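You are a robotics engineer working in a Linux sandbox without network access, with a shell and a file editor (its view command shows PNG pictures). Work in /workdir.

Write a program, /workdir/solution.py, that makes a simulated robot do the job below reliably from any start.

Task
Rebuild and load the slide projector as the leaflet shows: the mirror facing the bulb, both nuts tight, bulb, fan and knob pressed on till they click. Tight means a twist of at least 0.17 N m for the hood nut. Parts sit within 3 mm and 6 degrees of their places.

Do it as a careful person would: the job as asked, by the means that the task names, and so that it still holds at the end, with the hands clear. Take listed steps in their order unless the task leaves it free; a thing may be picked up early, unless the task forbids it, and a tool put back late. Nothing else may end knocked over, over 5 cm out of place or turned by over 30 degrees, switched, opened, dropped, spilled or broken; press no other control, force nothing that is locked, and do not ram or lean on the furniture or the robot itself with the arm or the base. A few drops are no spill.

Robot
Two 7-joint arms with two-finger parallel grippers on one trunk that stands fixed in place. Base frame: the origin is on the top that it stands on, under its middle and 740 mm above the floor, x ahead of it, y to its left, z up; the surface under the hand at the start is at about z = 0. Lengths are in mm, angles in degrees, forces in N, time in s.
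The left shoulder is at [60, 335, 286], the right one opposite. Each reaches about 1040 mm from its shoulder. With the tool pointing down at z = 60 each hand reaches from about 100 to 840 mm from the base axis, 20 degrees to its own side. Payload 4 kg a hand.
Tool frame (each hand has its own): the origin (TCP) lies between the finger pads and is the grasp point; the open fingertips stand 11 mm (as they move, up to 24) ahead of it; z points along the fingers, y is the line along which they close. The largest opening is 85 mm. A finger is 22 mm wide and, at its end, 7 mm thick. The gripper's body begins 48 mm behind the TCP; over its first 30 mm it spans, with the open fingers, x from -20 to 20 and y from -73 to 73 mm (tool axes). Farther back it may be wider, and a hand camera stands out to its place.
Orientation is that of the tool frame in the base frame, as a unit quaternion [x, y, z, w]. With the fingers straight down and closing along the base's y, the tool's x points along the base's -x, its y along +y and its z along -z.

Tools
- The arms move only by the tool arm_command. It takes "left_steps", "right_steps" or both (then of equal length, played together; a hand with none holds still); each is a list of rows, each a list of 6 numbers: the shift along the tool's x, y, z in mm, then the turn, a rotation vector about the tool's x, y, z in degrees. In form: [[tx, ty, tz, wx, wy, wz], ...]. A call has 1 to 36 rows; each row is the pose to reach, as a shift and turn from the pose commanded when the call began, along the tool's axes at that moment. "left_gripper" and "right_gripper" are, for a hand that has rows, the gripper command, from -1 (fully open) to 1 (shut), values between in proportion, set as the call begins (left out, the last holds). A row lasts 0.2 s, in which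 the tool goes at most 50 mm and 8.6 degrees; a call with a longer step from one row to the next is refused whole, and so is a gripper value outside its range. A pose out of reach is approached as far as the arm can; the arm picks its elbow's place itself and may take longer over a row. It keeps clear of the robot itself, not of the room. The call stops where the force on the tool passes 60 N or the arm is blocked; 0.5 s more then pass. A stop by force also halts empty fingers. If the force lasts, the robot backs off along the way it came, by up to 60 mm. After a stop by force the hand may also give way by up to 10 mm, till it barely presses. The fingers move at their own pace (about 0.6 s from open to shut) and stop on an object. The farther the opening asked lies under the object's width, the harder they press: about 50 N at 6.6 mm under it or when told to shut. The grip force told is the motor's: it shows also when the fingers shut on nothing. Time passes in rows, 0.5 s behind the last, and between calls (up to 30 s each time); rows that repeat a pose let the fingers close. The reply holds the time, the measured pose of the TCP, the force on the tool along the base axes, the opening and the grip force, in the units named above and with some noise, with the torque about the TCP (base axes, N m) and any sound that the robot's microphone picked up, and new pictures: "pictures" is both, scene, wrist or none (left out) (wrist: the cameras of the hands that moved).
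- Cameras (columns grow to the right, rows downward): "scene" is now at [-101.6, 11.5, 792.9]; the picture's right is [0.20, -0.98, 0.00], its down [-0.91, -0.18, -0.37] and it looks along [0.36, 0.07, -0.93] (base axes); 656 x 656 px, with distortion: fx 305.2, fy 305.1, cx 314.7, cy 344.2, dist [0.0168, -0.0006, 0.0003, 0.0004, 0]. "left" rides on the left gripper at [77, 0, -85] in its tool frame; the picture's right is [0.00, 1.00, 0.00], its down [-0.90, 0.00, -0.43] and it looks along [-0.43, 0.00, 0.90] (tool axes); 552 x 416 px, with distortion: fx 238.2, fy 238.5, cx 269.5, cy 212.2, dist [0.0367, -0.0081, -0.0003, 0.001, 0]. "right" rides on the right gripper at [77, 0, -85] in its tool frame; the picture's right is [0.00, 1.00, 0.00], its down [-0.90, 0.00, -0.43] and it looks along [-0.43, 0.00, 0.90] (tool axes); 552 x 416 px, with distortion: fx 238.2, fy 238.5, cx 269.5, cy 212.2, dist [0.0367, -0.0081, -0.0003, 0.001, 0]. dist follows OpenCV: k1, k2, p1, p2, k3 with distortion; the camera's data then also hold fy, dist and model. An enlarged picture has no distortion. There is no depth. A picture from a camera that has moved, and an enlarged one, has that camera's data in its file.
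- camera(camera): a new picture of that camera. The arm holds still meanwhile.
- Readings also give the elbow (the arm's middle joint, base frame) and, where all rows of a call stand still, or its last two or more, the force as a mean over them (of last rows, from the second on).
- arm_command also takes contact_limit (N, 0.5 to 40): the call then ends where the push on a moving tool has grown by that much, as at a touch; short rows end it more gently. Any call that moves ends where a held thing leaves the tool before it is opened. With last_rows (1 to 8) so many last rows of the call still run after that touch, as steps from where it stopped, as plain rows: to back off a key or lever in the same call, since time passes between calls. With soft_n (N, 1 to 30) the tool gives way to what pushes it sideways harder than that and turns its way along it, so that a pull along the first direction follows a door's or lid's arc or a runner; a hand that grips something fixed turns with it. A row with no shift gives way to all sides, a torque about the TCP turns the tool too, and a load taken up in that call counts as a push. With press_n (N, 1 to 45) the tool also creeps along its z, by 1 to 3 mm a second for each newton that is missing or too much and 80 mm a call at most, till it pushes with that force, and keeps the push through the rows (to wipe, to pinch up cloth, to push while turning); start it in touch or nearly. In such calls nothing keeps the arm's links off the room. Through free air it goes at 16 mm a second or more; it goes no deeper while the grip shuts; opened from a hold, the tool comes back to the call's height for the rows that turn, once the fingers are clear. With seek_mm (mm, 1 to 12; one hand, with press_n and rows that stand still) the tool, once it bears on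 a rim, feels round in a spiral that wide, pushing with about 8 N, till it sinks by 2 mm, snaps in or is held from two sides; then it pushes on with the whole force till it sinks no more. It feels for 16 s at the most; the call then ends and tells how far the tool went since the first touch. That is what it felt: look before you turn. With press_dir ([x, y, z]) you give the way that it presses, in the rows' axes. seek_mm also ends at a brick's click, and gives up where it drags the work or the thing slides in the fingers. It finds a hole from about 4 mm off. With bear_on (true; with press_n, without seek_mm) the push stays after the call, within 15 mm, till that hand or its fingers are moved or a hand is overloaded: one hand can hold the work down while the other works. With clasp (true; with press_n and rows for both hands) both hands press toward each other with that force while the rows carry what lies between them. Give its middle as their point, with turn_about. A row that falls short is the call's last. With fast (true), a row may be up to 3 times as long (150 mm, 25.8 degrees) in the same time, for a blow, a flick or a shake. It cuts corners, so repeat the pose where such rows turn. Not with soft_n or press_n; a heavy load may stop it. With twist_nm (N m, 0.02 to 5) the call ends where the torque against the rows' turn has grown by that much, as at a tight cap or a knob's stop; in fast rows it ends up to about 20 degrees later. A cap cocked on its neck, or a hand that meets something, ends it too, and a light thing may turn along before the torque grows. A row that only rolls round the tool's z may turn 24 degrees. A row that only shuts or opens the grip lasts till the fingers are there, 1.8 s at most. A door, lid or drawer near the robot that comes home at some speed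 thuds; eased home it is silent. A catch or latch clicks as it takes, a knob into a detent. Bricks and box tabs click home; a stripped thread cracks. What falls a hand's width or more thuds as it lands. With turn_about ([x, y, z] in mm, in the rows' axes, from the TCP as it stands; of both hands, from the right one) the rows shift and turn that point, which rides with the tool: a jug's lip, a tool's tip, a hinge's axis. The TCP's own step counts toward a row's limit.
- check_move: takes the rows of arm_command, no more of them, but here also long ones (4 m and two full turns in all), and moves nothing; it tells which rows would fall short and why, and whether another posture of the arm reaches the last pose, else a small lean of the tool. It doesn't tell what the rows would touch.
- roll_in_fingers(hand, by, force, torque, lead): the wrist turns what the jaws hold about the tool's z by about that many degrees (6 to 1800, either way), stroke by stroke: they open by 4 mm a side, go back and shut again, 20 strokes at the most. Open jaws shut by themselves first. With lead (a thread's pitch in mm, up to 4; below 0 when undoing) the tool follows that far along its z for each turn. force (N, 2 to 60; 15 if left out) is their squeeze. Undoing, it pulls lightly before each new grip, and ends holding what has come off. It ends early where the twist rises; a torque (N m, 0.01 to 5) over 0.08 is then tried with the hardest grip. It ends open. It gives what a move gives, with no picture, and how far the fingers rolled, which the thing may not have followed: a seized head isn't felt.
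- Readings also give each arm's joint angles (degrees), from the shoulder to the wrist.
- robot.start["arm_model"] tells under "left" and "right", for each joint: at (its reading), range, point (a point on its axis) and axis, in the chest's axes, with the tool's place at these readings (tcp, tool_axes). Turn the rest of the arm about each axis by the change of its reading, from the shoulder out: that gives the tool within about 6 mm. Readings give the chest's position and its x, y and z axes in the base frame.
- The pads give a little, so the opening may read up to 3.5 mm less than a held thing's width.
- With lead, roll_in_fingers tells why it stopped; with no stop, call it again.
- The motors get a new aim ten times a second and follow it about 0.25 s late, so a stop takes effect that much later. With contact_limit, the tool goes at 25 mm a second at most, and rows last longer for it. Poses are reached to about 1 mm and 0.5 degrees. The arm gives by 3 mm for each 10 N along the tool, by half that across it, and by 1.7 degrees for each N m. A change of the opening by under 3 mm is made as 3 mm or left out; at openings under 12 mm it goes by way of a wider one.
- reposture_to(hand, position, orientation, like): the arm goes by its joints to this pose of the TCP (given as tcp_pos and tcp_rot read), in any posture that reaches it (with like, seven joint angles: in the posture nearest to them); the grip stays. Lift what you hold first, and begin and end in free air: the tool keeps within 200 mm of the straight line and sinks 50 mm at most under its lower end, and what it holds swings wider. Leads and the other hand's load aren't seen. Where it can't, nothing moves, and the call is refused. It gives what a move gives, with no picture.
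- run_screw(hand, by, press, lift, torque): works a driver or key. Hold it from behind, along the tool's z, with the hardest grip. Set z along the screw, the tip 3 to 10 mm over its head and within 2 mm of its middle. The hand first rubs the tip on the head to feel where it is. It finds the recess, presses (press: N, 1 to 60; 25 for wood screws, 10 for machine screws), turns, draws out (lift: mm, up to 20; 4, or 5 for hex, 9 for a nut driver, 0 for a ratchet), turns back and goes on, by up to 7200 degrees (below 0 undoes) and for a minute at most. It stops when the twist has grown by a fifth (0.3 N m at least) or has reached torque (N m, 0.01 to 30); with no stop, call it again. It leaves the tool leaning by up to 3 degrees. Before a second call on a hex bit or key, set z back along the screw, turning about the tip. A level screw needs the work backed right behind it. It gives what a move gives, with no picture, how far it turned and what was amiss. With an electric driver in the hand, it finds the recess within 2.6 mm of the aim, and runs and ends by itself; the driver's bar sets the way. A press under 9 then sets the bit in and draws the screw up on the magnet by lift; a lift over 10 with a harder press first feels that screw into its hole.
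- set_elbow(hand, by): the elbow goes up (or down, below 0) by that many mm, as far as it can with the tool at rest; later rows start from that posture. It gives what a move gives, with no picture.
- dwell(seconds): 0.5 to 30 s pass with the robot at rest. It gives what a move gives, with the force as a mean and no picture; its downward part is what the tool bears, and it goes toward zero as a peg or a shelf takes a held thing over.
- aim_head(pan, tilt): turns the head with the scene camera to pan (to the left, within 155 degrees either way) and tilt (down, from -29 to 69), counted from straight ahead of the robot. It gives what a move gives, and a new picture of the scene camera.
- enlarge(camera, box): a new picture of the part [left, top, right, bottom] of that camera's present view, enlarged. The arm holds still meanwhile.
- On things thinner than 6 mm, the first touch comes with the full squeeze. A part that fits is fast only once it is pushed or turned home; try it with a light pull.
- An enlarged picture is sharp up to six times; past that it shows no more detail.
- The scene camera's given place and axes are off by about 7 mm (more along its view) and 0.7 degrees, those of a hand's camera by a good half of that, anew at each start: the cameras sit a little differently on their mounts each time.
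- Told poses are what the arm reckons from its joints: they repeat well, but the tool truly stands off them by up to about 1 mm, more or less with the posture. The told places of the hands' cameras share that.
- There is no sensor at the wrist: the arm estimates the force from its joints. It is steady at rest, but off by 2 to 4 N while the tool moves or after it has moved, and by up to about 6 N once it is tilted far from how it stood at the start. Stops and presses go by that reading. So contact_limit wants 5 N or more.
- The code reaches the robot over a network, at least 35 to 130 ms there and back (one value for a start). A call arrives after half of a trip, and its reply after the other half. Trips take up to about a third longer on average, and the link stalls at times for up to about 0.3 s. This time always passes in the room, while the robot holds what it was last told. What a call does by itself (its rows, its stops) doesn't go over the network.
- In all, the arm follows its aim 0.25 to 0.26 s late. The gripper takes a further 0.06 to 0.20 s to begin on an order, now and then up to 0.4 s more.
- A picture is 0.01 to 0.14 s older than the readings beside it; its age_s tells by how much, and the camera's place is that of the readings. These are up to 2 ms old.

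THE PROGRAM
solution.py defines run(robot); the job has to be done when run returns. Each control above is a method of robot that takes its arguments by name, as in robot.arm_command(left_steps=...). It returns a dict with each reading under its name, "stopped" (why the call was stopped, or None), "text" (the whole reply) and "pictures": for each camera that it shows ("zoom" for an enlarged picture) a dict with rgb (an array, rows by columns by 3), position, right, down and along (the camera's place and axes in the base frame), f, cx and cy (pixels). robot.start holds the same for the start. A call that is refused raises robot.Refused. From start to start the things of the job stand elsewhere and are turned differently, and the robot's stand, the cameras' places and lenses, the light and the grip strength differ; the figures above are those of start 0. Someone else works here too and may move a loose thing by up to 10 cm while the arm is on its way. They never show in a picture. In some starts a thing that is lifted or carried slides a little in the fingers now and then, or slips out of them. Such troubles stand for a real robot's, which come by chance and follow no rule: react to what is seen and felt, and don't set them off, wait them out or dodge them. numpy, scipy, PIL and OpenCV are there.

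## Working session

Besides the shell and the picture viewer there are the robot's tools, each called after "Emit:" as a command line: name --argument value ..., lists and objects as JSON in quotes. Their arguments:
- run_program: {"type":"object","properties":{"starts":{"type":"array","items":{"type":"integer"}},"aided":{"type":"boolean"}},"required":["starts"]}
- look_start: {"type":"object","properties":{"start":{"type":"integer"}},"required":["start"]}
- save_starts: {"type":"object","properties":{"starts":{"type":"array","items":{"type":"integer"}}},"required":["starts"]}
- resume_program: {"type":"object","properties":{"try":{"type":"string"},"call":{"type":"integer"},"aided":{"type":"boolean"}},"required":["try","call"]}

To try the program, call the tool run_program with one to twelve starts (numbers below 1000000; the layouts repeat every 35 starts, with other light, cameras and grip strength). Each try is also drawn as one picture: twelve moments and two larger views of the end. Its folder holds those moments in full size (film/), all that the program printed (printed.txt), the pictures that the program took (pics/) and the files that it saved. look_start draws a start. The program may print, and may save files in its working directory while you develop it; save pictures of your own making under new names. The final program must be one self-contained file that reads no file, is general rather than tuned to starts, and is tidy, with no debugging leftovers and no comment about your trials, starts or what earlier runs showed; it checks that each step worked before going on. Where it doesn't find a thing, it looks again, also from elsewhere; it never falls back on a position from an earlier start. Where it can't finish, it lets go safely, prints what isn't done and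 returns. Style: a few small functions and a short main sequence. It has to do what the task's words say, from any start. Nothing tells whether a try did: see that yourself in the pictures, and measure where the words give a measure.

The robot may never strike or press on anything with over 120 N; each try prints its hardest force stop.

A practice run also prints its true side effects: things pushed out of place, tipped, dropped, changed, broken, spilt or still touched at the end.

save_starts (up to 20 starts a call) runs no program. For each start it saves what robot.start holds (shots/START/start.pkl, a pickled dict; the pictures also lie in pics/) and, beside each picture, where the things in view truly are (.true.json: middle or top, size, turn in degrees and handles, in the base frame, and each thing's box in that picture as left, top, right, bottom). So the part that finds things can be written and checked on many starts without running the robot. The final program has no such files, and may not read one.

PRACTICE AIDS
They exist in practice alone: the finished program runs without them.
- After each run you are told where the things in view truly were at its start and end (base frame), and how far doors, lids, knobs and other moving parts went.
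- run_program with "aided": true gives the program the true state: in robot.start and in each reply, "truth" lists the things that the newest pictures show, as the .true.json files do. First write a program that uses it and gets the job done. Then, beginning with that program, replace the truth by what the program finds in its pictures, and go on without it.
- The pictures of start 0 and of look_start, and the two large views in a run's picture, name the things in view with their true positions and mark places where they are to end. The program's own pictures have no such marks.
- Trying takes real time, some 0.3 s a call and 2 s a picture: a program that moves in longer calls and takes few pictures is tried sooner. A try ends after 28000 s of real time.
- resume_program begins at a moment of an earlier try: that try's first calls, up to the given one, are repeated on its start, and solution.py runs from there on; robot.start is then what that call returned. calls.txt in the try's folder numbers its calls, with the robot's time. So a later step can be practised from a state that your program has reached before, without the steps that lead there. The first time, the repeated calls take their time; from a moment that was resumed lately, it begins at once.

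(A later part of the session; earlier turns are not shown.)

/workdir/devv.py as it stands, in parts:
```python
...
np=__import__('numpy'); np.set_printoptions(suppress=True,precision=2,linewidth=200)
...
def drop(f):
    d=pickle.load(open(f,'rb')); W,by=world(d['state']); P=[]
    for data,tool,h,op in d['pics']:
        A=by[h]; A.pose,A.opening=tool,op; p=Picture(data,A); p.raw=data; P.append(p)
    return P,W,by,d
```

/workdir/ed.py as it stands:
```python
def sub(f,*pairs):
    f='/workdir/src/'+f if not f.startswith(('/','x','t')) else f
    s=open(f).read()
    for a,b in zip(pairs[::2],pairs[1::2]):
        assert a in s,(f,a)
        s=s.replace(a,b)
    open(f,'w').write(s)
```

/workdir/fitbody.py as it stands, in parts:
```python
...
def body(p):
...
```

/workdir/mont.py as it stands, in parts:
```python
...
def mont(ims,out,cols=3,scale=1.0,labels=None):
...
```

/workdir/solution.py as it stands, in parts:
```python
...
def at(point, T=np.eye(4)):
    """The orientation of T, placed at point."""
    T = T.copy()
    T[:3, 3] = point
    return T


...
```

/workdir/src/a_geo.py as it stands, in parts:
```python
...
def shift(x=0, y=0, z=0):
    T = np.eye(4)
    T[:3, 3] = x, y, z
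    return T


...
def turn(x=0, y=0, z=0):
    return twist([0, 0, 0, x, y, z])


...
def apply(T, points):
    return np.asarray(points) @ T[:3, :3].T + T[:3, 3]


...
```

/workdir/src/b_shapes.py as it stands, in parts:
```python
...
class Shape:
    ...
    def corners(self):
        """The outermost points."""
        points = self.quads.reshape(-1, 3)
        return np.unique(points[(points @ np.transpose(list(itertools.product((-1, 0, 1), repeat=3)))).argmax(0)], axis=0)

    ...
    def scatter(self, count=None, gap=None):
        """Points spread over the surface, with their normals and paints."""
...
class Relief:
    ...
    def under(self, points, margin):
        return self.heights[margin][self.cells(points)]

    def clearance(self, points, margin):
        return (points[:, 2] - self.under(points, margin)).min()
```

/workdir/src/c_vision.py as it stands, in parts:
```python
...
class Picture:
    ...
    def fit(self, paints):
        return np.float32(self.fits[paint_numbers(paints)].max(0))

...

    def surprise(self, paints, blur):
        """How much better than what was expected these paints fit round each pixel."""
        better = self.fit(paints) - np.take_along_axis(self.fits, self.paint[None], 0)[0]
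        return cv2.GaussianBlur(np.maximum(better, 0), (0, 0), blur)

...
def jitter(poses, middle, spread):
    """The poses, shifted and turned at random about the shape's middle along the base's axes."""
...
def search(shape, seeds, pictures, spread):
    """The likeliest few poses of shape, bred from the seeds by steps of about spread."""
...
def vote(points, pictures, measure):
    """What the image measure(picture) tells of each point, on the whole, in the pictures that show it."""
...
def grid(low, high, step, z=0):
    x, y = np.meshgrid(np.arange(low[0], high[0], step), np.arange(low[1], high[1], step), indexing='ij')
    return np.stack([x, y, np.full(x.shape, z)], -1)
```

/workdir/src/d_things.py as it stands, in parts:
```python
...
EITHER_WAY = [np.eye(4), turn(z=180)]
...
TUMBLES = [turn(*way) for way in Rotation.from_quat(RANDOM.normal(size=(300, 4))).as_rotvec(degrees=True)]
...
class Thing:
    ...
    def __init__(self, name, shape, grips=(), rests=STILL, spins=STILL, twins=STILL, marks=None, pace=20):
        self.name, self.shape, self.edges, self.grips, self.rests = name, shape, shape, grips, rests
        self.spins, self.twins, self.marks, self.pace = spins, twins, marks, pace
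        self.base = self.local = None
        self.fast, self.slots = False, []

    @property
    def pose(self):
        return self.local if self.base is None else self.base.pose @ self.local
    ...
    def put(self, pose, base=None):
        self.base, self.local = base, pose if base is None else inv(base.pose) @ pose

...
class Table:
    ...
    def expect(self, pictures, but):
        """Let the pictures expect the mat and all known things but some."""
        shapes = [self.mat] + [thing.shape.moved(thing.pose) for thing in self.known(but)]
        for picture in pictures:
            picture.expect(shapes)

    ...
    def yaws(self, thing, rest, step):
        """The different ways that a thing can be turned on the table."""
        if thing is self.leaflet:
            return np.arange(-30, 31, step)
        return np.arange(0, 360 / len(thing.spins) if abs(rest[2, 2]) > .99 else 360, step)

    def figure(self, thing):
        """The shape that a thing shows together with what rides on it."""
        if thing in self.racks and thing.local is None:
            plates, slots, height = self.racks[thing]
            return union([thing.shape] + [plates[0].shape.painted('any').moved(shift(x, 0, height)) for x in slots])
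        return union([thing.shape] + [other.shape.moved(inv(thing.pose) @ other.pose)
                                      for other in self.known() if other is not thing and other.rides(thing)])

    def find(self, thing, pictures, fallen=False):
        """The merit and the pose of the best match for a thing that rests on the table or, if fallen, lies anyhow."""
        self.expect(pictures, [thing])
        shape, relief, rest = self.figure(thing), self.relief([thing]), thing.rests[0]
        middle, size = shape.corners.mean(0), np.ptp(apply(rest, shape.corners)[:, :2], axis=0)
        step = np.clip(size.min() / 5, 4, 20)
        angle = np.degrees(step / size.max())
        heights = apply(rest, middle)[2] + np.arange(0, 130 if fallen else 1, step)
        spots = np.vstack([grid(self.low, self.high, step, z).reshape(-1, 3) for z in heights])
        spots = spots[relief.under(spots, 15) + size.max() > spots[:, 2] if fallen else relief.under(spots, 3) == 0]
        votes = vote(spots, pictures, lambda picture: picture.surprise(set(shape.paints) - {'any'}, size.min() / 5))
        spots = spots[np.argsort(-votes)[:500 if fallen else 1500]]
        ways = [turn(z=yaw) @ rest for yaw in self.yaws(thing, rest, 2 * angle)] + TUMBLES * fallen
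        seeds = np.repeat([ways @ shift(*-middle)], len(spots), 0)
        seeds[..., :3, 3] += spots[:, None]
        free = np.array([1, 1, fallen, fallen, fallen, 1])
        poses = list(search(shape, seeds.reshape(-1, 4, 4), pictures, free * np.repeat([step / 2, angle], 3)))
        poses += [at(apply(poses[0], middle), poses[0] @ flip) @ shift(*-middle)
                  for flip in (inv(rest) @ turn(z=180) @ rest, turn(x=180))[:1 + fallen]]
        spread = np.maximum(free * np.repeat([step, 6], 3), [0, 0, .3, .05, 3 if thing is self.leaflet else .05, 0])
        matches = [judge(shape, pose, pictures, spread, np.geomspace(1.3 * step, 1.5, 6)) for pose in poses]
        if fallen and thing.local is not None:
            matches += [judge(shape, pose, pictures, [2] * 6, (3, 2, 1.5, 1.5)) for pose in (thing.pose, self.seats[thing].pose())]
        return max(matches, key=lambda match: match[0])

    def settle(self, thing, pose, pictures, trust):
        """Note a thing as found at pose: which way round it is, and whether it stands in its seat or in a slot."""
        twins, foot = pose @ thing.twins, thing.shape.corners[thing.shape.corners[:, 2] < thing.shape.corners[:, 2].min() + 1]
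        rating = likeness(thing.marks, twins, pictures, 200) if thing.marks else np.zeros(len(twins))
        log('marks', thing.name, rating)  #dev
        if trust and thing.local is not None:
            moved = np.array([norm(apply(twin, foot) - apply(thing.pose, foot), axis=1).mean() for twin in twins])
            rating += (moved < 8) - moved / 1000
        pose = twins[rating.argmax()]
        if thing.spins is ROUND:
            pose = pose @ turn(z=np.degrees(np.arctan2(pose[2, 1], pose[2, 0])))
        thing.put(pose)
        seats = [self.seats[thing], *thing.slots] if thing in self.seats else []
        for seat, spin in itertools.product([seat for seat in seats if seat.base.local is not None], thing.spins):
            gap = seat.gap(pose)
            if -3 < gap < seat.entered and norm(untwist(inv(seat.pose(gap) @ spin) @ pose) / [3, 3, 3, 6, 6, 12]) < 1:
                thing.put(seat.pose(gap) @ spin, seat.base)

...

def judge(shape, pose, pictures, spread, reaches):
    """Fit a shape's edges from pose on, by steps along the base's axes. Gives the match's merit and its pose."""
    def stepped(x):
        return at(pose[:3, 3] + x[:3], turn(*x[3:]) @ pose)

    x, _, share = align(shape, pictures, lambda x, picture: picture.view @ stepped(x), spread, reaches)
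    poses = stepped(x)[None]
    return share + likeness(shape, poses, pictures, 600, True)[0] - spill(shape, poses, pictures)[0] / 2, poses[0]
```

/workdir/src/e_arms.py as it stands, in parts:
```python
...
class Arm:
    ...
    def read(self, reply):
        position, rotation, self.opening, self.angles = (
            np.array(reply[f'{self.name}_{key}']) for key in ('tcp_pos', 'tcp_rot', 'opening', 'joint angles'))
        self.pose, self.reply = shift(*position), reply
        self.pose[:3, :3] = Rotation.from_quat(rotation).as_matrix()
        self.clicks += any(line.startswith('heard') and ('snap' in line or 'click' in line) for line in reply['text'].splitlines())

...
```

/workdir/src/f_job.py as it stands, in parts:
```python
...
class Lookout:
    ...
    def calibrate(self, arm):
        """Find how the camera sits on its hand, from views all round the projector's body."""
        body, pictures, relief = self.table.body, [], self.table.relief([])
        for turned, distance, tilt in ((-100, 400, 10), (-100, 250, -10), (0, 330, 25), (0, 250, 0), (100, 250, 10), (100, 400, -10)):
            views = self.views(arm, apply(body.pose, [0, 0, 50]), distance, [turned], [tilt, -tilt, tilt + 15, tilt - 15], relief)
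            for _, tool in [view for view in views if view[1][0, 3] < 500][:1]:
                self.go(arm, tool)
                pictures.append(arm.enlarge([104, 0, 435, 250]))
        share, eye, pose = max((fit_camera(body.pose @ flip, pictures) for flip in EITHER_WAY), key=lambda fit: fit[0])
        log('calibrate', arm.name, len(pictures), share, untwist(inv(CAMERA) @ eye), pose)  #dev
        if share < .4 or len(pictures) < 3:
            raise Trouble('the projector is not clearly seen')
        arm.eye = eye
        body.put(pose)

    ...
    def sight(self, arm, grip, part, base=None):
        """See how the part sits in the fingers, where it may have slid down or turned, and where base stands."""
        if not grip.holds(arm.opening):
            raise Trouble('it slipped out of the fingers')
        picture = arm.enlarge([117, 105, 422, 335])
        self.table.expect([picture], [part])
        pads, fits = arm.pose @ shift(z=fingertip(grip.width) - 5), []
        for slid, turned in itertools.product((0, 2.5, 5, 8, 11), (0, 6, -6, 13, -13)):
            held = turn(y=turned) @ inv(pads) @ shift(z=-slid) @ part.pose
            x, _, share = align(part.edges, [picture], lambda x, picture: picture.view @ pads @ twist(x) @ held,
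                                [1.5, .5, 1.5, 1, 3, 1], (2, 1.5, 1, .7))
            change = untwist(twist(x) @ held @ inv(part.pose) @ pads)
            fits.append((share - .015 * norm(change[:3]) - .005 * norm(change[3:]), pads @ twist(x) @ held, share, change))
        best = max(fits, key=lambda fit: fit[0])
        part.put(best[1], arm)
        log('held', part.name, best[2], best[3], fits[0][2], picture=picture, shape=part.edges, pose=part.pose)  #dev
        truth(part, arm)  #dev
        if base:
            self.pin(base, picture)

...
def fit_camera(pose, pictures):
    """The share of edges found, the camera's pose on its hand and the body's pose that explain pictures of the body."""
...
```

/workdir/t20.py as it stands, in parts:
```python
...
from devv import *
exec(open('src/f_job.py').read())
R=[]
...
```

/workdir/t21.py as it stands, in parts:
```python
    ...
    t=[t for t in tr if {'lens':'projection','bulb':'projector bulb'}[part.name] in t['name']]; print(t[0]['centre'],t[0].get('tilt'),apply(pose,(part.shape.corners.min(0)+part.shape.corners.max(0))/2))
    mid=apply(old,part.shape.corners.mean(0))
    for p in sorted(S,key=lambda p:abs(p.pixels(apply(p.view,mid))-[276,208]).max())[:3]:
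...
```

View /workdir/tmp/m1.jpg

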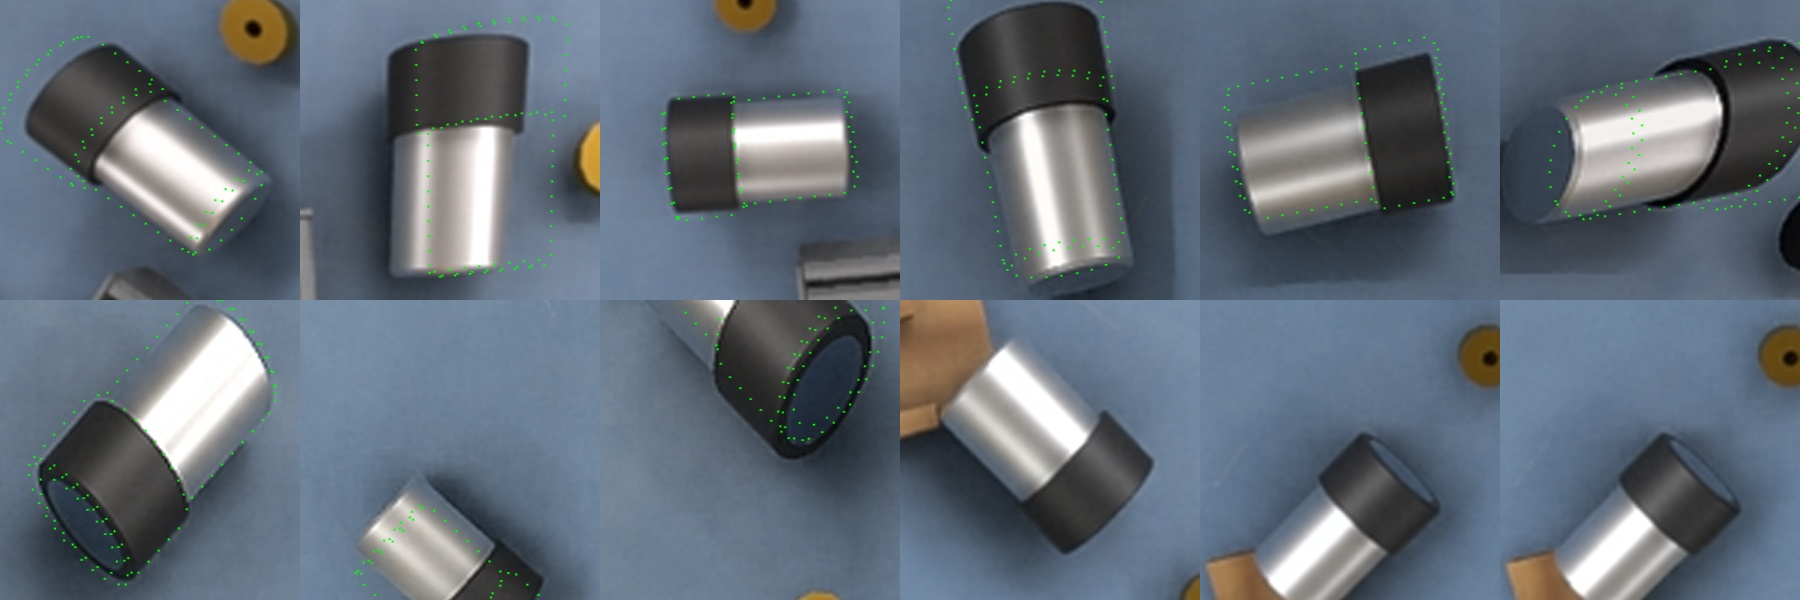

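View /workdir/tmp/m.jpg

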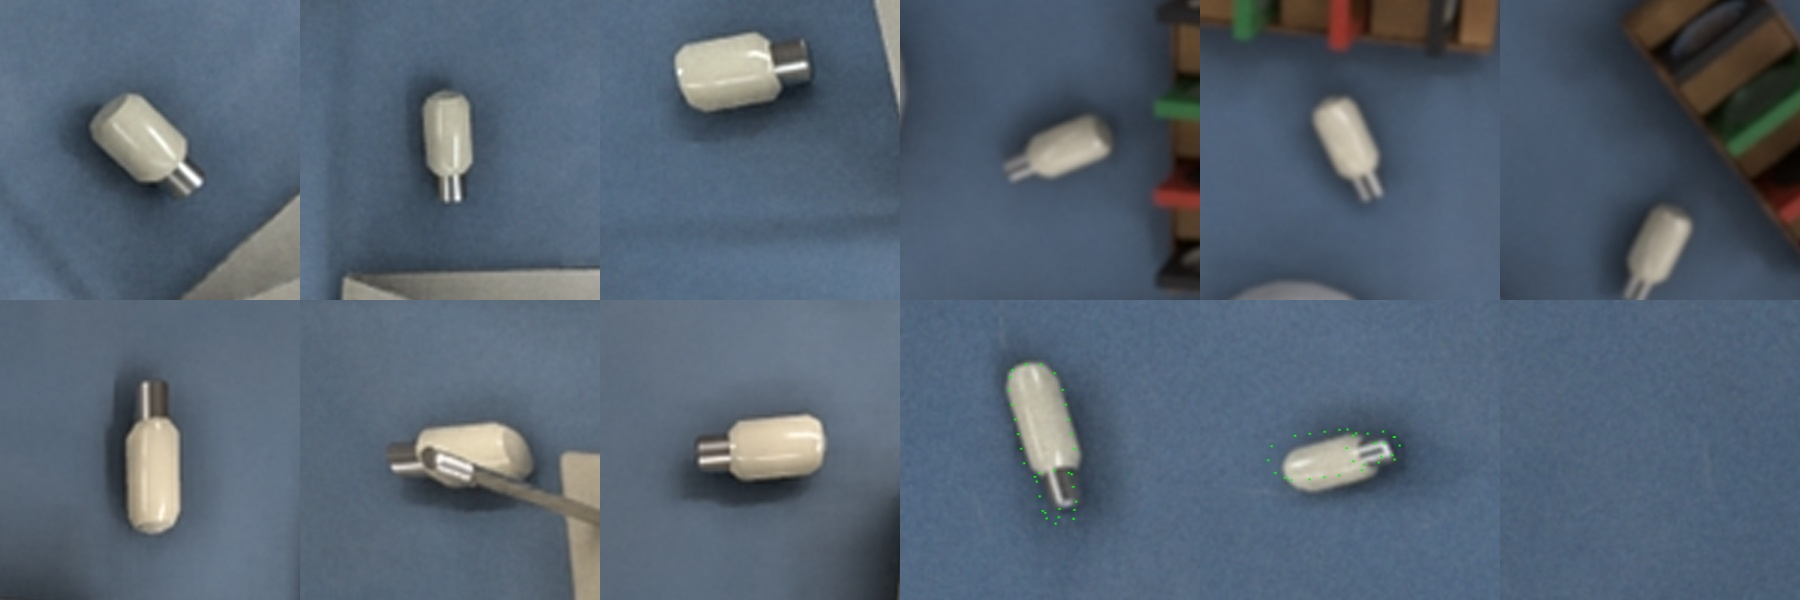

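```bash
cd /workdir; python3 - <<'EOF'
from ed import sub
s=open('/workdir/src/d_things.py').read()
a=s.index('    def find(self, thing, pictures, fallen=False):'); b=s.index('    def settle(')
new='''    def matches(self, thing, pictures, rest, fallen=False):
        """The merits and poses of the best matches for a thing that lies on the table by rest or, if fallen, anyhow."""
        shape, relief = self.figure(thing), self.relief([thing])
        middle, size = shape.corners.mean(0), np.ptp(apply(rest, shape.corners)[:, :2], axis=0)
        step = np.clip(size.min() / 5, 4, 20)
        angle = np.degrees(step / size.max())
        heights = apply(rest, middle)[2] + np.arange(0, 130 if fallen else 1, step)
        spots = np.vstack([grid(self.low, self.high, step, z).reshape(-1, 3) for z in heights])
        spots = spots[relief.under(spots, 15) + size.max() > spots[:, 2] if fallen else relief.under(spots, 3) == 0]
        votes = vote(spots, pictures, lambda picture: picture.surprise(set(shape.paints) - {'any'}, size.min() / 5))
        spots = spots[np.argsort(-votes)[:500 if fallen else 1500]]
        ways = [turn(z=yaw) @ at(0, rest) for yaw in self.yaws(thing, rest, 2 * angle)] + TUMBLES * fallen
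        seeds = np.repeat([ways @ shift(*-middle)], len(spots), 0)
        seeds[..., :3, 3] += spots[:, None]
        free = np.array([1, 1, fallen, fallen, fallen, 1])
        poses = list(search(shape, seeds.reshape(-1, 4, 4), pictures, free * np.repeat([step / 2, angle], 3)))
        poses += [at(apply(poses[0], middle), poses[0] @ flip) @ shift(*-middle)
                  for flip in (inv(rest) @ turn(z=180) @ rest, turn(x=180))[:1 + fallen]]
        spread = np.maximum(free * np.repeat([step, 6], 3), [0, 0, .3, .05, 3 if thing is self.leaflet else .05, 0])
        return [judge(shape, pose, pictures, spread, np.geomspace(1.3 * step, 1.5, 6)) for pose in poses]

    def find(self, thing, pictures, fallen=False):
        """The merit and the pose of the best match for a thing that rests on the table or, if fallen, may lie anyhow."""
        self.expect(pictures, [thing])
        matches = [match for rest in thing.rests[:None if fallen else 1] for match in self.matches(thing, pictures, rest)]
        if fallen:
            matches += [(merit - .05, pose) for merit, pose in self.matches(thing, pictures, thing.rests[0], True)]
            seats = [seat.pose(seat.short) for seat in [self.seats[thing], *thing.slots] if seat.base.local is not None]
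            matches += [judge(self.figure(thing), pose, pictures, [2] * 6, (3, 2, 1.5, 1.5))
                        for pose in seats + [thing.pose] * (thing.local is not None)]
        return max(matches, key=lambda match: match[0])

'''
open('/workdir/src/d_things.py','w').write(s[:a]+new+s[b:])
EOF
export OMP_NUM_THREADS=1; (timeout 560 python3 t19.py 45,46 > tmp/o1.txt 2>&1 &) ; timeout 560 python3 t19.py 40 > tmp/o2.txt 2>&1; python3 t20.py 0 1 2 10; cat tmp/o1.txt tmp/o2.txt
```

```text
0 16 [ -60 -550] [740 690] body 1.24 0.74 leaflet:1.20/-1 hood:1.28/1 slide r:1.12/-1 optics :1.22/-1 magazin:1.17/1 stand:1.40/-1 front n:1.34/-1 fan:1.21/3 cradle:1.18/-1 lens:1.11/1 rear nu:1.11/-1 knob:0.94/1 bulb:0.77/530 52s
1 16 [ -60 -550] [730 700] body 1.02 0.77 leaflet:1.20/-1 hood:1.19/1 slide r:1.26/-1 optics :1.14/-1 magazin:1.20/1 rear nu:1.52/-1 bulb:1.45/2 stand:1.43/-1 front n:1.34/-1 lens:1.18/0 cradle:1.17/-1 knob:1.04/-1 fan:0.82/1 50s
2 12 [ -60 -640] [730 590] body 1.15 0.70 leaflet:1.05/-1 hood:1.26/1 slide r:1.17/-1 optics :1.30/-1 magazin:1.21/2 stand:1.46/-1 rear nu:1.35/-1 bulb:1.32/2 front n:1.22/-1 cradle:1.20/-1 fan:1.15/2 lens:1.11/1 knob:1.01/-1 42s
10 12 [ -60 -540] [740 690] body 1.30 0.71 leaflet:1.09/-1 hood:1.17/3 slide r:1.06/-1 optics :1.11/-1 magazin:1.13/0 stand:1.34/-1 bulb:1.15/1 fan:1.14/0 knob:1.13/-1 cradle:1.13/-1 rear nu:1.11/-1 front n:1.02/-1 lens:0.78/2 43s
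    marks [0.47 0.1  0.47 0.09 0.47 0.1  0.47 0.1 ]
45 mirror 1.20 2.9s [362. 239.  24.] [-0.2  0.4  0.5] tilt 8 8 
45 rear_condenser 1.39 2.4s [390. 327.   6.] [-1.1 -0.3  0.6] tilt 90 90 
45 heat_filter 0.92 2.6s [409. 268.   7.] [0.3 0.5 1. ] tilt 84 90 
45 front_condenser 1.01 2.6s [306. 248.  -6.] [ -3.4  -2.  -15.3] tilt 94 90 
45 fan 1.20 4.5s [447. 149.  16.] [-0.7  0.5  0.8] tilt 127 127 
45 bulb 1.27 3.3s [140.  17.   9.] [ 0.1  1.3 -0. ] tilt 90 90 
45 rear_nut 0.81 3.6s [371.  71.  47.] [371.3  71.1  47.3] tilt 101 None 
45 knob 1.26 3.6s [ 373. -107.    9.] [ 372.9 -106.8    9.1] tilt 0 None 
45 lens 1.17 2.6s [ 275. -229.   23.] [-0.6  0.1 -0.1] tilt 85 8 
    marks [-0.02 -0.02  0.16  0.16  0.81  0.81  0.35  0.36]
45 white_slide 1.18 2.5s [244.  13.  41.] [-0.8  0.6 -0.7] tilt 89 90 
    marks [0.78 0.78 0.27 0.3  0.04 0.04 0.35 0.34]
45 yellow_slide 1.02 2.5s [275.  91.  41.] [-0.6  0.7 -0.6] tilt 90 90 
45 green_slide 0.44 2.5s [312.  83.  44.] [-3.4  3.  -9.9] tilt 70 76 
45 magazine 1.24 3.2s [ 202. -406.   13.] [0.3 0.2 0.2] tilt 0 0 
    marks [0.16 0.08]
45 hood 1.19 3.6s [489. 350.  40.] [-0.5  0.1  0.2] tilt 0 0 
    marks [0.64 0.3  0.64 0.3  0.64 0.3  0.64 0.3 ]
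46 mirror 1.38 3.3s [232. 290.   3.] [ 0.6  0.5 -0. ] tilt 90 90 
46 rear_condenser 1.10 2.1s [244. 348.  29.] [ 0.4  0.1 -0.4] tilt 0 0 optics rack
46 heat_filter 1.31 2.4s [266. 396.  43.] [ 0.5  0.1 -0.1] tilt 0 0 
46 front_condenser 1.05 2.1s [264. 441.  43.] [0.3 0.4 0.1] tilt 1 0 
46 knob 0.81 3.7s [479. -71.  14.] [479.1 -70.9  14. ] tilt 90 None 
46 lens 1.09 2.7s [450.  50.  21.] [ 1.2  1.3 -2.4] tilt 85 30 
    marks [ 0.42  0.42  0.18  0.18 -0.04 -0.05  0.15  0.15]
46 white_slide 1.43 2.2s [253. -68.  23.] [ 0.2  1.4 -1.9] tilt 90 90 
    marks [-0.   -0.    0.29  0.29  0.44  0.43  0.22  0.23]
46 blue_slide 0.94 2.5s [ 301. -203.   31.] [ 0.3  1.  -1.6] tilt 6 6 
    marks [ 0.36  0.36  0.13  0.16 -0.14 -0.16  0.23  0.23]
46 yellow_slide 1.28 2.4s [ 222. -136.   -1.] [-0.   2.2 -3.1] tilt 91 90 
    marks [0.27 0.27 0.22 0.22 0.1  0.11 0.21 0.21]
46 green_slide 1.24 2.4s [ 309. -235.   29.] [-0.2 -0.9 -2.4] tilt 0 1 slide rack
46 magazine 1.20 3.2s [ 507. -282.   11.] [ 2.7 -0.4 -1.6] tilt 1 0 
    marks [0.3  0.16]
46 hood 1.21 3.4s [546. 367.  40.] [ 0.6  0.6 -0.2] tilt 0 0 
    marks [0.24 0.58 0.25 0.58 0.25 0.57 0.25 0.58]
40 mirror 1.25 3.0s [248. 377.  29.] [ 0.2  0.6 -0.2] tilt 0 0 optics rack
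40 rear_condenser 0.76 2.1s [509. 302.  20.] [165.9 164.9 -50.6] tilt 113 0 
40 heat_filter 1.32 2.4s [262. 410.  29.] [ 0.6  0.1 -0.3] tilt 0 0 optics rack
40 front_condenser 0.31 2.3s [289. -99.  10.] [  11.4 -220.   -37.3] tilt 91 91 
40 bulb 1.04 3.6s [290. 164.   8.] [ 1.4 -0.6 -1. ] tilt 89 90 
40 knob 0.78 4.0s [243. 115.  55.] [243.4 115.2  54.5] tilt 160 None 
40 lens 1.23 3.0s [ 396. -413.   24.] [-1.6 -1.1  0.9] tilt 85 36 
```

View /workdir/tmp/m45.jpg

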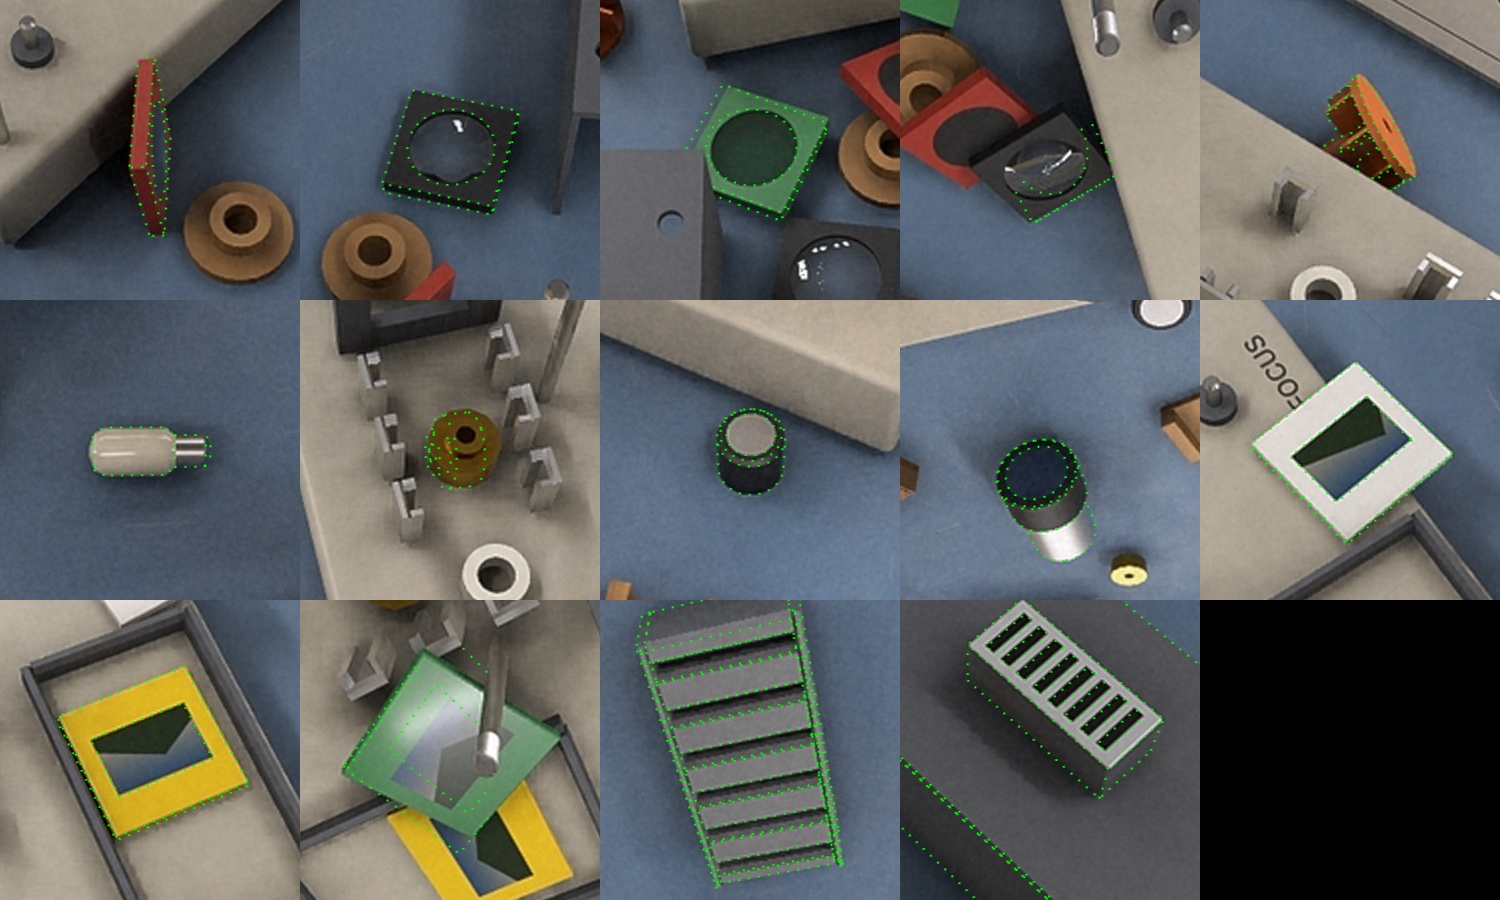

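View /workdir/tmp/m40.jpg

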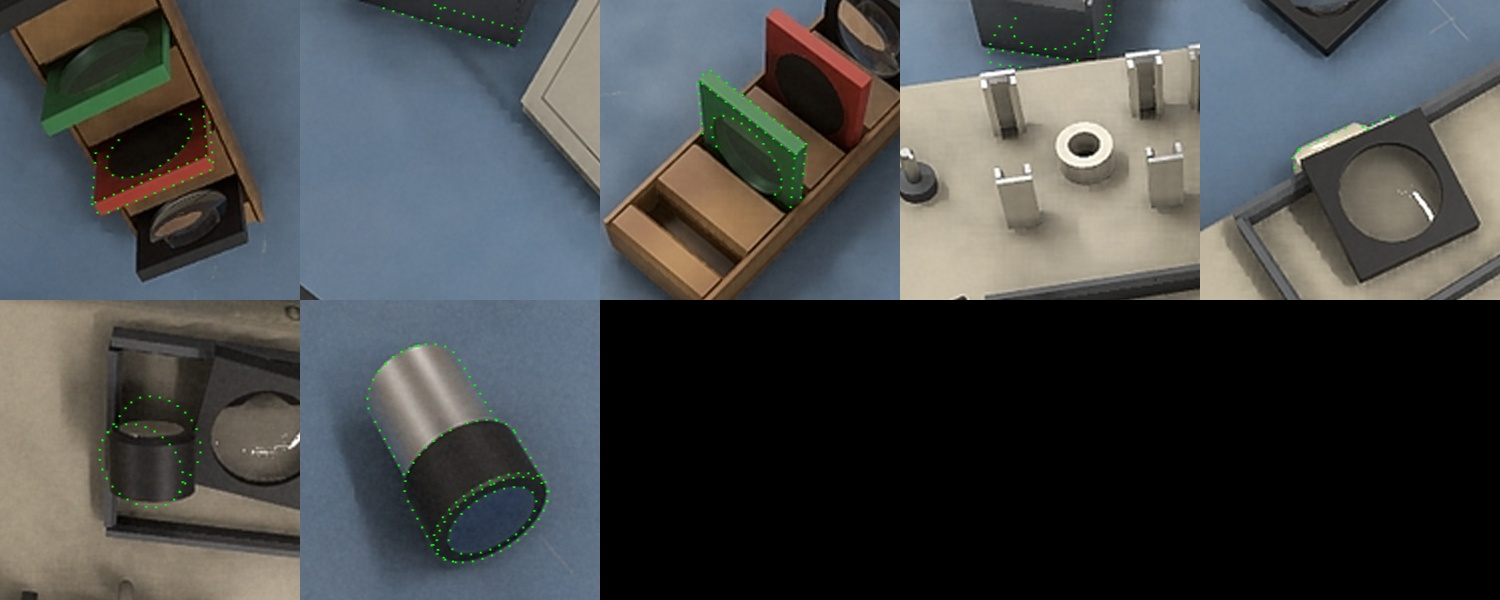

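```bash
cd /workdir; python3 - <<'EOF'
from ed import sub
s=open('/workdir/src/d_things.py').read()
a=s.index('    def matches(self, thing'); b=s.index('    def settle(')
new='''    def matches(self, thing, pictures, rest, spots, tumbled=False):
        """The merits and poses of the best matches for a thing that lies by rest, or tumbled, near one of these spots."""
        shape = self.figure(thing)
        middle, size, step = shape.corners.mean(0), thing.size, thing.step
        angle, spots = np.degrees(step / size.max()), spots + [0, 0, apply(rest, middle)[2]]
        votes = vote(spots, pictures, lambda picture: picture.surprise(set(shape.paints) - {'any'}, size.min() / 5))
        spots = spots[np.argsort(-votes)[:700 if tumbled else 2500]]
        ways = [turn(z=yaw) @ at(0, rest) for yaw in self.yaws(thing, rest, 2 * angle)] + TUMBLES * tumbled
        seeds = np.repeat([ways @ shift(*-middle)], len(spots), 0)
        seeds[..., :3, 3] += spots[:, None]
        free = np.array([1, 1, tumbled, tumbled, tumbled, 1])
        poses = list(search(shape, seeds.reshape(-1, 4, 4), pictures, free * np.repeat([step / 2, angle], 3)))
        poses += [at(apply(poses[0], middle), poses[0] @ flip) @ shift(*-middle)
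                  for flip in (inv(rest) @ turn(z=180) @ rest, turn(x=180))[:1 + tumbled]]
        spread = np.maximum(free * np.repeat([step, 6], 3), [0, 0, .3, .05, 3 if thing is self.leaflet else .05, 0])
        matches = [judge(shape, pose, pictures, spread, np.geomspace(1.3 * step, 1.5, 6)) for pose in poses]
        for _ in range(12 * tumbled):
            pose = jitter(best(matches)[1][None], middle, [2, 2, 4, 10, 10, 10])[0]
            matches.append(judge(shape, pose, pictures, spread, np.geomspace(step, 1.5, 5)))
        return matches

    def find(self, thing, pictures, fallen=False):
        """The merit and the pose of the best match for a thing that rests on the table or, if fallen, may lie anyhow."""
        self.expect(pictures, [thing])
        relief, spots = self.relief([thing]), grid(self.low, self.high, thing.step).reshape(-1, 3)
        if not fallen:
            return best(self.matches(thing, pictures, thing.rests[0], spots[relief.under(spots, 3) == 0]))
        tops = spots + np.outer(relief.under(spots, 0), [0, 0, 1])
        matches = [match for rest in thing.rests for match in self.matches(thing, pictures, rest, tops)]
        spots = np.vstack([spots[relief.under(spots, 15) + thing.size.max() > z] + [0, 0, z] for z in np.arange(0, 130, thing.step)])
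        matches += [(merit - .05, pose) for merit, pose in self.matches(thing, pictures, thing.rests[0], spots, True)]
        seats = [seat.pose(seat.short) for seat in [self.seats[thing], *thing.slots] if seat.base.local is not None]
        matches += [judge(self.figure(thing), pose, pictures, [2] * 6, (3, 2, 1.5, 1.5))
                    for pose in seats + [thing.pose] * (thing.local is not None)]
        return best((merit - relief.unrest(apply(pose, thing.shape.scatter(400)[0])) / 30, pose) for merit, pose in matches)

'''
open('/workdir/src/d_things.py','w').write(s[:a]+new+s[b:])
sub('d_things.py','''        self.fast, self.slots = False, []
''','''        self.fast, self.slots = False, []
        self.size = np.ptp(apply(rests[0], shape.corners)[:, :2], axis=0)
        self.step = np.clip(self.size.min() / 5, 4, 20)
''','''def judge(shape''','''def best(matches):
    return max(matches, key=lambda match: match[0])


def judge(shape''')
sub('b_shapes.py','''        return (points[:, 2] - self.under(points, margin)).min()
''','''        return (points[:, 2] - self.under(points, margin)).min()

    def unrest(self, points):
        """How far the points of a thing would be sunk into the table or afloat in the air."""
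        return max(-points[:, 2].min() - 1, self.clearance(points, 3) - 2, 0)
''')
sub('f_job.py',"best = max(fits, key=lambda fit: fit[0])\n        part.put(best[1], arm)","fit = best(fits)\n        part.put(fit[1], arm)","best[2], best[3]","fit[2], fit[3]",
"max((fit_camera(body.pose @ flip, pictures) for flip in EITHER_WAY), key=lambda fit: fit[0])","best(fit_camera(body.pose @ flip, pictures) for flip in EITHER_WAY)")
EOF
export OMP_NUM_THREADS=1; (timeout 560 python3 t19.py 45,46 > tmp/o1.txt 2>&1 &) ; timeout 560 python3 t19.py 40 > tmp/o2.txt 2>&1; python3 t20.py 0 1 2 10; cat tmp/o1.txt tmp/o2.txt | grep -v marks
python3 - <<'EOF'
from devv import *
ims=[]
for n in ('rear_condenser','front_condenser'):
    P,W,by,d=drop(f'runs/021_start40/drop_{n}.pkl'); ims+=[p.raw['rgb'][...,::-1] for p in P]
mont(ims,'tmp/m.jpg',3)
EOF
```

```text
0 16 [ -60 -550] [740 690] body 1.24 0.74 leaflet:1.20/-1 hood:1.28/1 slide r:1.12/-1 optics :1.22/-1 magazin:1.17/1 stand:1.40/-1 front n:1.34/-1 fan:1.20/3 cradle:1.18/-1 lens:1.11/1 rear nu:1.11/-1 knob:0.94/1 bulb:0.77/530 57s
1 16 [ -60 -550] [730 700] body 1.02 0.77 leaflet:1.20/-1 hood:1.19/1 slide r:1.26/-1 optics :1.14/-1 magazin:1.20/1 rear nu:1.52/-1 bulb:1.45/2 stand:1.43/-1 front n:1.34/-1 lens:1.18/0 cradle:1.17/-1 knob:1.04/-1 fan:0.82/1 53s
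2 12 [ -60 -640] [730 590] body 1.15 0.70 leaflet:1.05/-1 hood:1.26/1 slide r:1.17/-1 optics :1.30/-1 magazin:1.21/2 stand:1.46/-1 rear nu:1.35/-1 bulb:1.32/2 front n:1.22/-1 cradle:1.20/-1 fan:1.15/2 lens:1.11/1 knob:1.01/-1 43s
10 12 [ -60 -540] [740 690] body 1.30 0.71 leaflet:1.09/-1 hood:1.17/3 slide r:1.06/-1 optics :1.11/-1 magazin:1.13/0 stand:1.34/-1 bulb:1.15/1 fan:1.14/0 knob:1.13/-1 cradle:1.13/-1 rear nu:1.11/-1 front n:1.02/-1 lens:0.78/2 44s
45 mirror 1.21 3.0s [362. 239.  23.] [-0.3  0.4  0.5] tilt 9 8 
45 rear_condenser 1.38 2.8s [390. 327.   6.] [-1.1 -0.2  0.6] tilt 90 90 
45 heat_filter 1.23 2.7s [408. 268.   7.] [-0.6  0.6  0.7] tilt 90 90 
45 front_condenser 0.71 2.7s [307. 246.   3.] [-1.7 -3.5 -6. ] tilt 90 90 
45 fan 1.20 4.3s [447. 149.  16.] [-0.7  0.4  0.8] tilt 127 127 
45 bulb 1.28 3.8s [140.  17.   9.] [ 0.2  1.3 -0. ] tilt 90 90 
45 rear_nut 1.07 3.7s [367.  70.  47.] [366.6  69.9  46.9] tilt 180 None 
45 knob 1.27 3.5s [ 373. -107.    9.] [ 373.  -106.8    9.1] tilt 0 None 
45 lens 1.17 3.0s [ 275. -229.   23.] [-0.6  0.1 -0.1] tilt 85 8 
45 white_slide 1.27 3.1s [244.  13.  41.] [-0.9  0.7 -0.7] tilt 90 90 
45 yellow_slide 1.08 3.2s [275.  91.  41.] [-0.7  0.7 -0.7] tilt 90 90 
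45 green_slide 1.06 3.1s [315.  81.  54.] [-0.2  0.7 -0.1] tilt 76 76 
45 magazine 1.24 3.8s [ 202. -406.   13.] [0.3 0.2 0.2] tilt 0 0 
45 hood 1.19 4.6s [489. 350.  40.] [-0.5  0.1  0.2] tilt 0 0 
46 mirror 1.38 3.5s [232. 290.   3.] [ 0.6  0.5 -0. ] tilt 90 90 
46 rear_condenser 1.10 2.6s [244. 348.  29.] [ 0.4  0.1 -0.4] tilt 0 0 optics rack
46 heat_filter 1.32 2.8s [266. 396.  43.] [ 0.5  0.1 -0.2] tilt 0 0 
46 front_condenser 1.04 2.5s [264. 441.  43.] [ 0.3  0.5 -0.1] tilt 1 0 
46 knob 0.79 4.4s [479. -71.  14.] [479.  -70.8  14. ] tilt 90 None 
46 lens 1.12 3.4s [450.  50.  21.] [ 1.4  1.3 -2.4] tilt 85 30 
46 white_slide 1.41 2.6s [253. -68.  23.] [ 0.3  1.4 -1.9] tilt 91 90 
46 blue_slide 0.94 2.9s [ 303. -204.   31.] [ 1.5 -0.1 -2. ] tilt 8 6 
46 yellow_slide 1.19 2.7s [ 222. -136.   -1.] [-0.1  2.2 -3.2] tilt 91 90 
46 green_slide 1.23 2.7s [ 309. -235.   29.] [-0.2 -0.9 -2.4] tilt 0 1 slide rack
46 magazine 1.16 4.1s [ 507. -282.   11.] [ 2.7 -0.4 -1.6] tilt 1 0 
46 hood 1.21 4.5s [546. 367.  40.] [ 0.6  0.5 -0.2] tilt 0 0 
40 mirror 1.25 3.1s [248. 377.  29.] [ 0.2  0.6 -0.2] tilt 0 0 optics rack
40 rear_condenser 0.67 2.4s [516. 291.  35.] [172.9 153.8 -35.6] tilt 93 0 
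40 heat_filter 1.32 2.6s [262. 410.  29.] [ 0.6  0.1 -0.3] tilt 0 0 optics rack
40 front_condenser 1.40 2.5s [278. 121.  47.] [-0.1 -0.3  0.1] tilt 89 91 
40 bulb 1.06 4.0s [291. 164.   9.] [ 1.8 -0.6 -0. ] tilt 90 90 
40 knob 0.74 3.8s [239. 116.  52.] [239.  115.9  52.4] tilt 148 None 
40 lens 1.24 3.1s [ 396. -413.   24.] [-1.6 -1.2  1. ] tilt 85 36 
```

View /workdir/tmp/m.jpg

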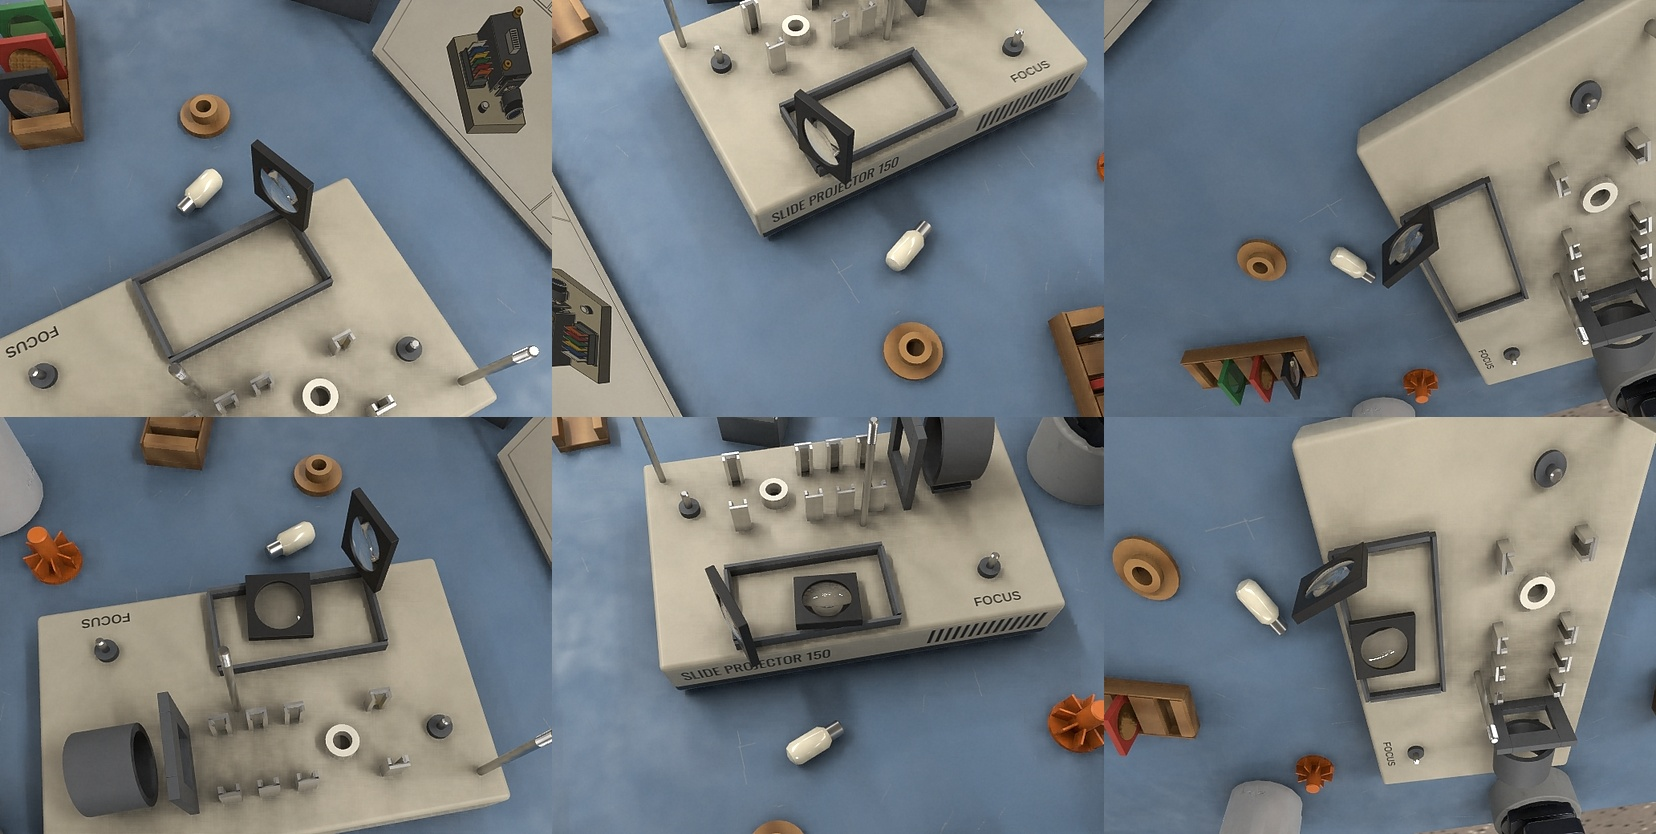

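```bash
cd /workdir; python3 - <<'EOF'
from ed import sub
sub('c_vision.py','''    def surprise(self, paints, blur):
        """How much better than what was expected these paints fit round each pixel."""
        better = self.fit(paints) - np.take_along_axis(self.fits, self.paint[None], 0)[0]
        return cv2.GaussianBlur(np.maximum(better, 0), (0, 0), blur)''','''    def surprise(self, paints, size):
        """How much better than what was expected these paints fit in a spot of some size round each pixel."""
        better = np.maximum(self.fit(paints) - np.take_along_axis(self.fits, self.paint[None], 0)[0], 0)
        blur = size * self.f / inv(self.view)[2, 3] / 4
        return cv2.GaussianBlur(better, (0, 0), blur) - cv2.GaussianBlur(better, (0, 0), 2.5 * blur) / 2''')
sub('d_things.py',"size.min() / 5))\n        spots","size.min()))\n        spots")
EOF
export OMP_NUM_THREADS=1; (timeout 560 python3 t19.py 45,46 > tmp/o1.txt 2>&1 &) ; timeout 560 python3 t19.py 40 > tmp/o2.txt 2>&1; python3 t20.py 0 ; cat tmp/o1.txt tmp/o2.txt | grep -v marks
sed -i 's/    mid=apply(old,part.shape.corners.mean(0))/    mid=apply(pose,part.shape.corners.mean(0))/' t21.py; python3 t21.py bulb 0
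```

```text
0 16 [ -60 -550] [740 690] body 1.24 0.74 leaflet:1.20/-1 hood:1.28/1 slide r:1.12/-1 optics :1.22/-1 magazin:1.17/1 stand:1.40/-1 front n:1.34/-1 fan:1.21/3 cradle:1.18/-1 lens:1.11/1 rear nu:1.10/-1 knob:0.94/1 bulb:0.77/530 56s
45 mirror 1.21 3.1s [362. 239.  23.] [-0.3  0.4  0.5] tilt 9 8 
45 rear_condenser 1.38 2.8s [390. 327.   6.] [-1.1 -0.2  0.6] tilt 90 90 
45 heat_filter 1.23 2.9s [408. 268.   7.] [-0.6  0.6  0.7] tilt 90 90 
45 front_condenser 0.71 2.9s [307. 246.   3.] [-1.7 -3.5 -6. ] tilt 90 90 
45 fan 1.20 4.6s [447. 149.  16.] [-0.7  0.4  0.8] tilt 127 127 
45 bulb 1.28 4.3s [140.  17.   9.] [ 0.2  1.3 -0. ] tilt 90 90 
45 rear_nut 1.07 4.2s [367.  70.  47.] [366.6  69.9  46.9] tilt 180 None 
45 knob 1.27 4.0s [ 373. -107.    9.] [ 373.  -106.8    9.1] tilt 0 None 
45 lens 1.17 3.2s [ 275. -229.   23.] [-0.6  0.1 -0.1] tilt 85 8 
45 white_slide 1.27 3.0s [244.  13.  41.] [-0.9  0.7 -0.7] tilt 90 90 
45 yellow_slide 1.08 3.0s [275.  91.  41.] [-0.7  0.7 -0.7] tilt 90 90 
45 green_slide 1.06 2.9s [315.  81.  54.] [-0.2  0.7 -0.1] tilt 76 76 
45 magazine 1.24 3.8s [ 202. -406.   13.] [0.3 0.2 0.2] tilt 0 0 
45 hood 1.19 4.5s [489. 350.  40.] [-0.5  0.1  0.2] tilt 0 0 
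46 mirror 1.38 3.1s [232. 290.   3.] [ 0.6  0.5 -0. ] tilt 90 90 
46 rear_condenser 1.10 2.3s [244. 348.  29.] [ 0.4  0.1 -0.4] tilt 0 0 optics rack
46 heat_filter 1.32 2.5s [266. 396.  43.] [ 0.5  0.1 -0.2] tilt 0 0 
46 front_condenser 1.04 2.3s [264. 441.  43.] [ 0.3  0.5 -0.1] tilt 1 0 
46 knob 0.79 4.2s [479. -71.  14.] [479.  -70.8  14. ] tilt 90 None 
46 lens 1.12 3.3s [450.  50.  21.] [ 1.4  1.3 -2.4] tilt 85 30 
46 white_slide 1.41 2.5s [253. -68.  23.] [ 0.3  1.4 -1.9] tilt 91 90 
46 blue_slide 0.94 2.8s [ 303. -204.   31.] [ 1.5 -0.1 -2. ] tilt 8 6 
46 yellow_slide 1.19 2.6s [ 222. -136.   -1.] [-0.1  2.2 -3.2] tilt 91 90 
40 mirror 1.25 3.1s [248. 377.  29.] [ 0.2  0.6 -0.2] tilt 0 0 optics rack
40 rear_condenser 0.67 2.4s [516. 291.  35.] [172.9 153.8 -35.6] tilt 93 0 
40 heat_filter 1.32 2.8s [262. 410.  29.] [ 0.6  0.1 -0.3] tilt 0 0 optics rack
40 front_condenser 1.39 2.7s [278. 121.  47.] [-0.1 -0.3  0.1] tilt 89 91 
40 bulb 1.06 4.3s [291. 164.   9.] [ 1.8 -0.6 -0. ] tilt 90 90 
40 knob 0.73 4.1s [239. 116.  53.] [239.1 116.2  52.8] tilt 147 None 
40 lens 1.24 3.4s [ 396. -413.   24.] [-1.6 -1.2  1. ] tilt 85 36 
0 [543.2 323.5   9.  -75.3  65.2  75.3] share 0.55 like [0.6] spill [0.14]
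0 [ 701.  -179.     9.   -65.6   71.6   65.6] share 0.38 like [0.66] spill [0.61]
[537.0, 347.0, 9.0] 90 [ 703.02 -156.11    9.01]
```

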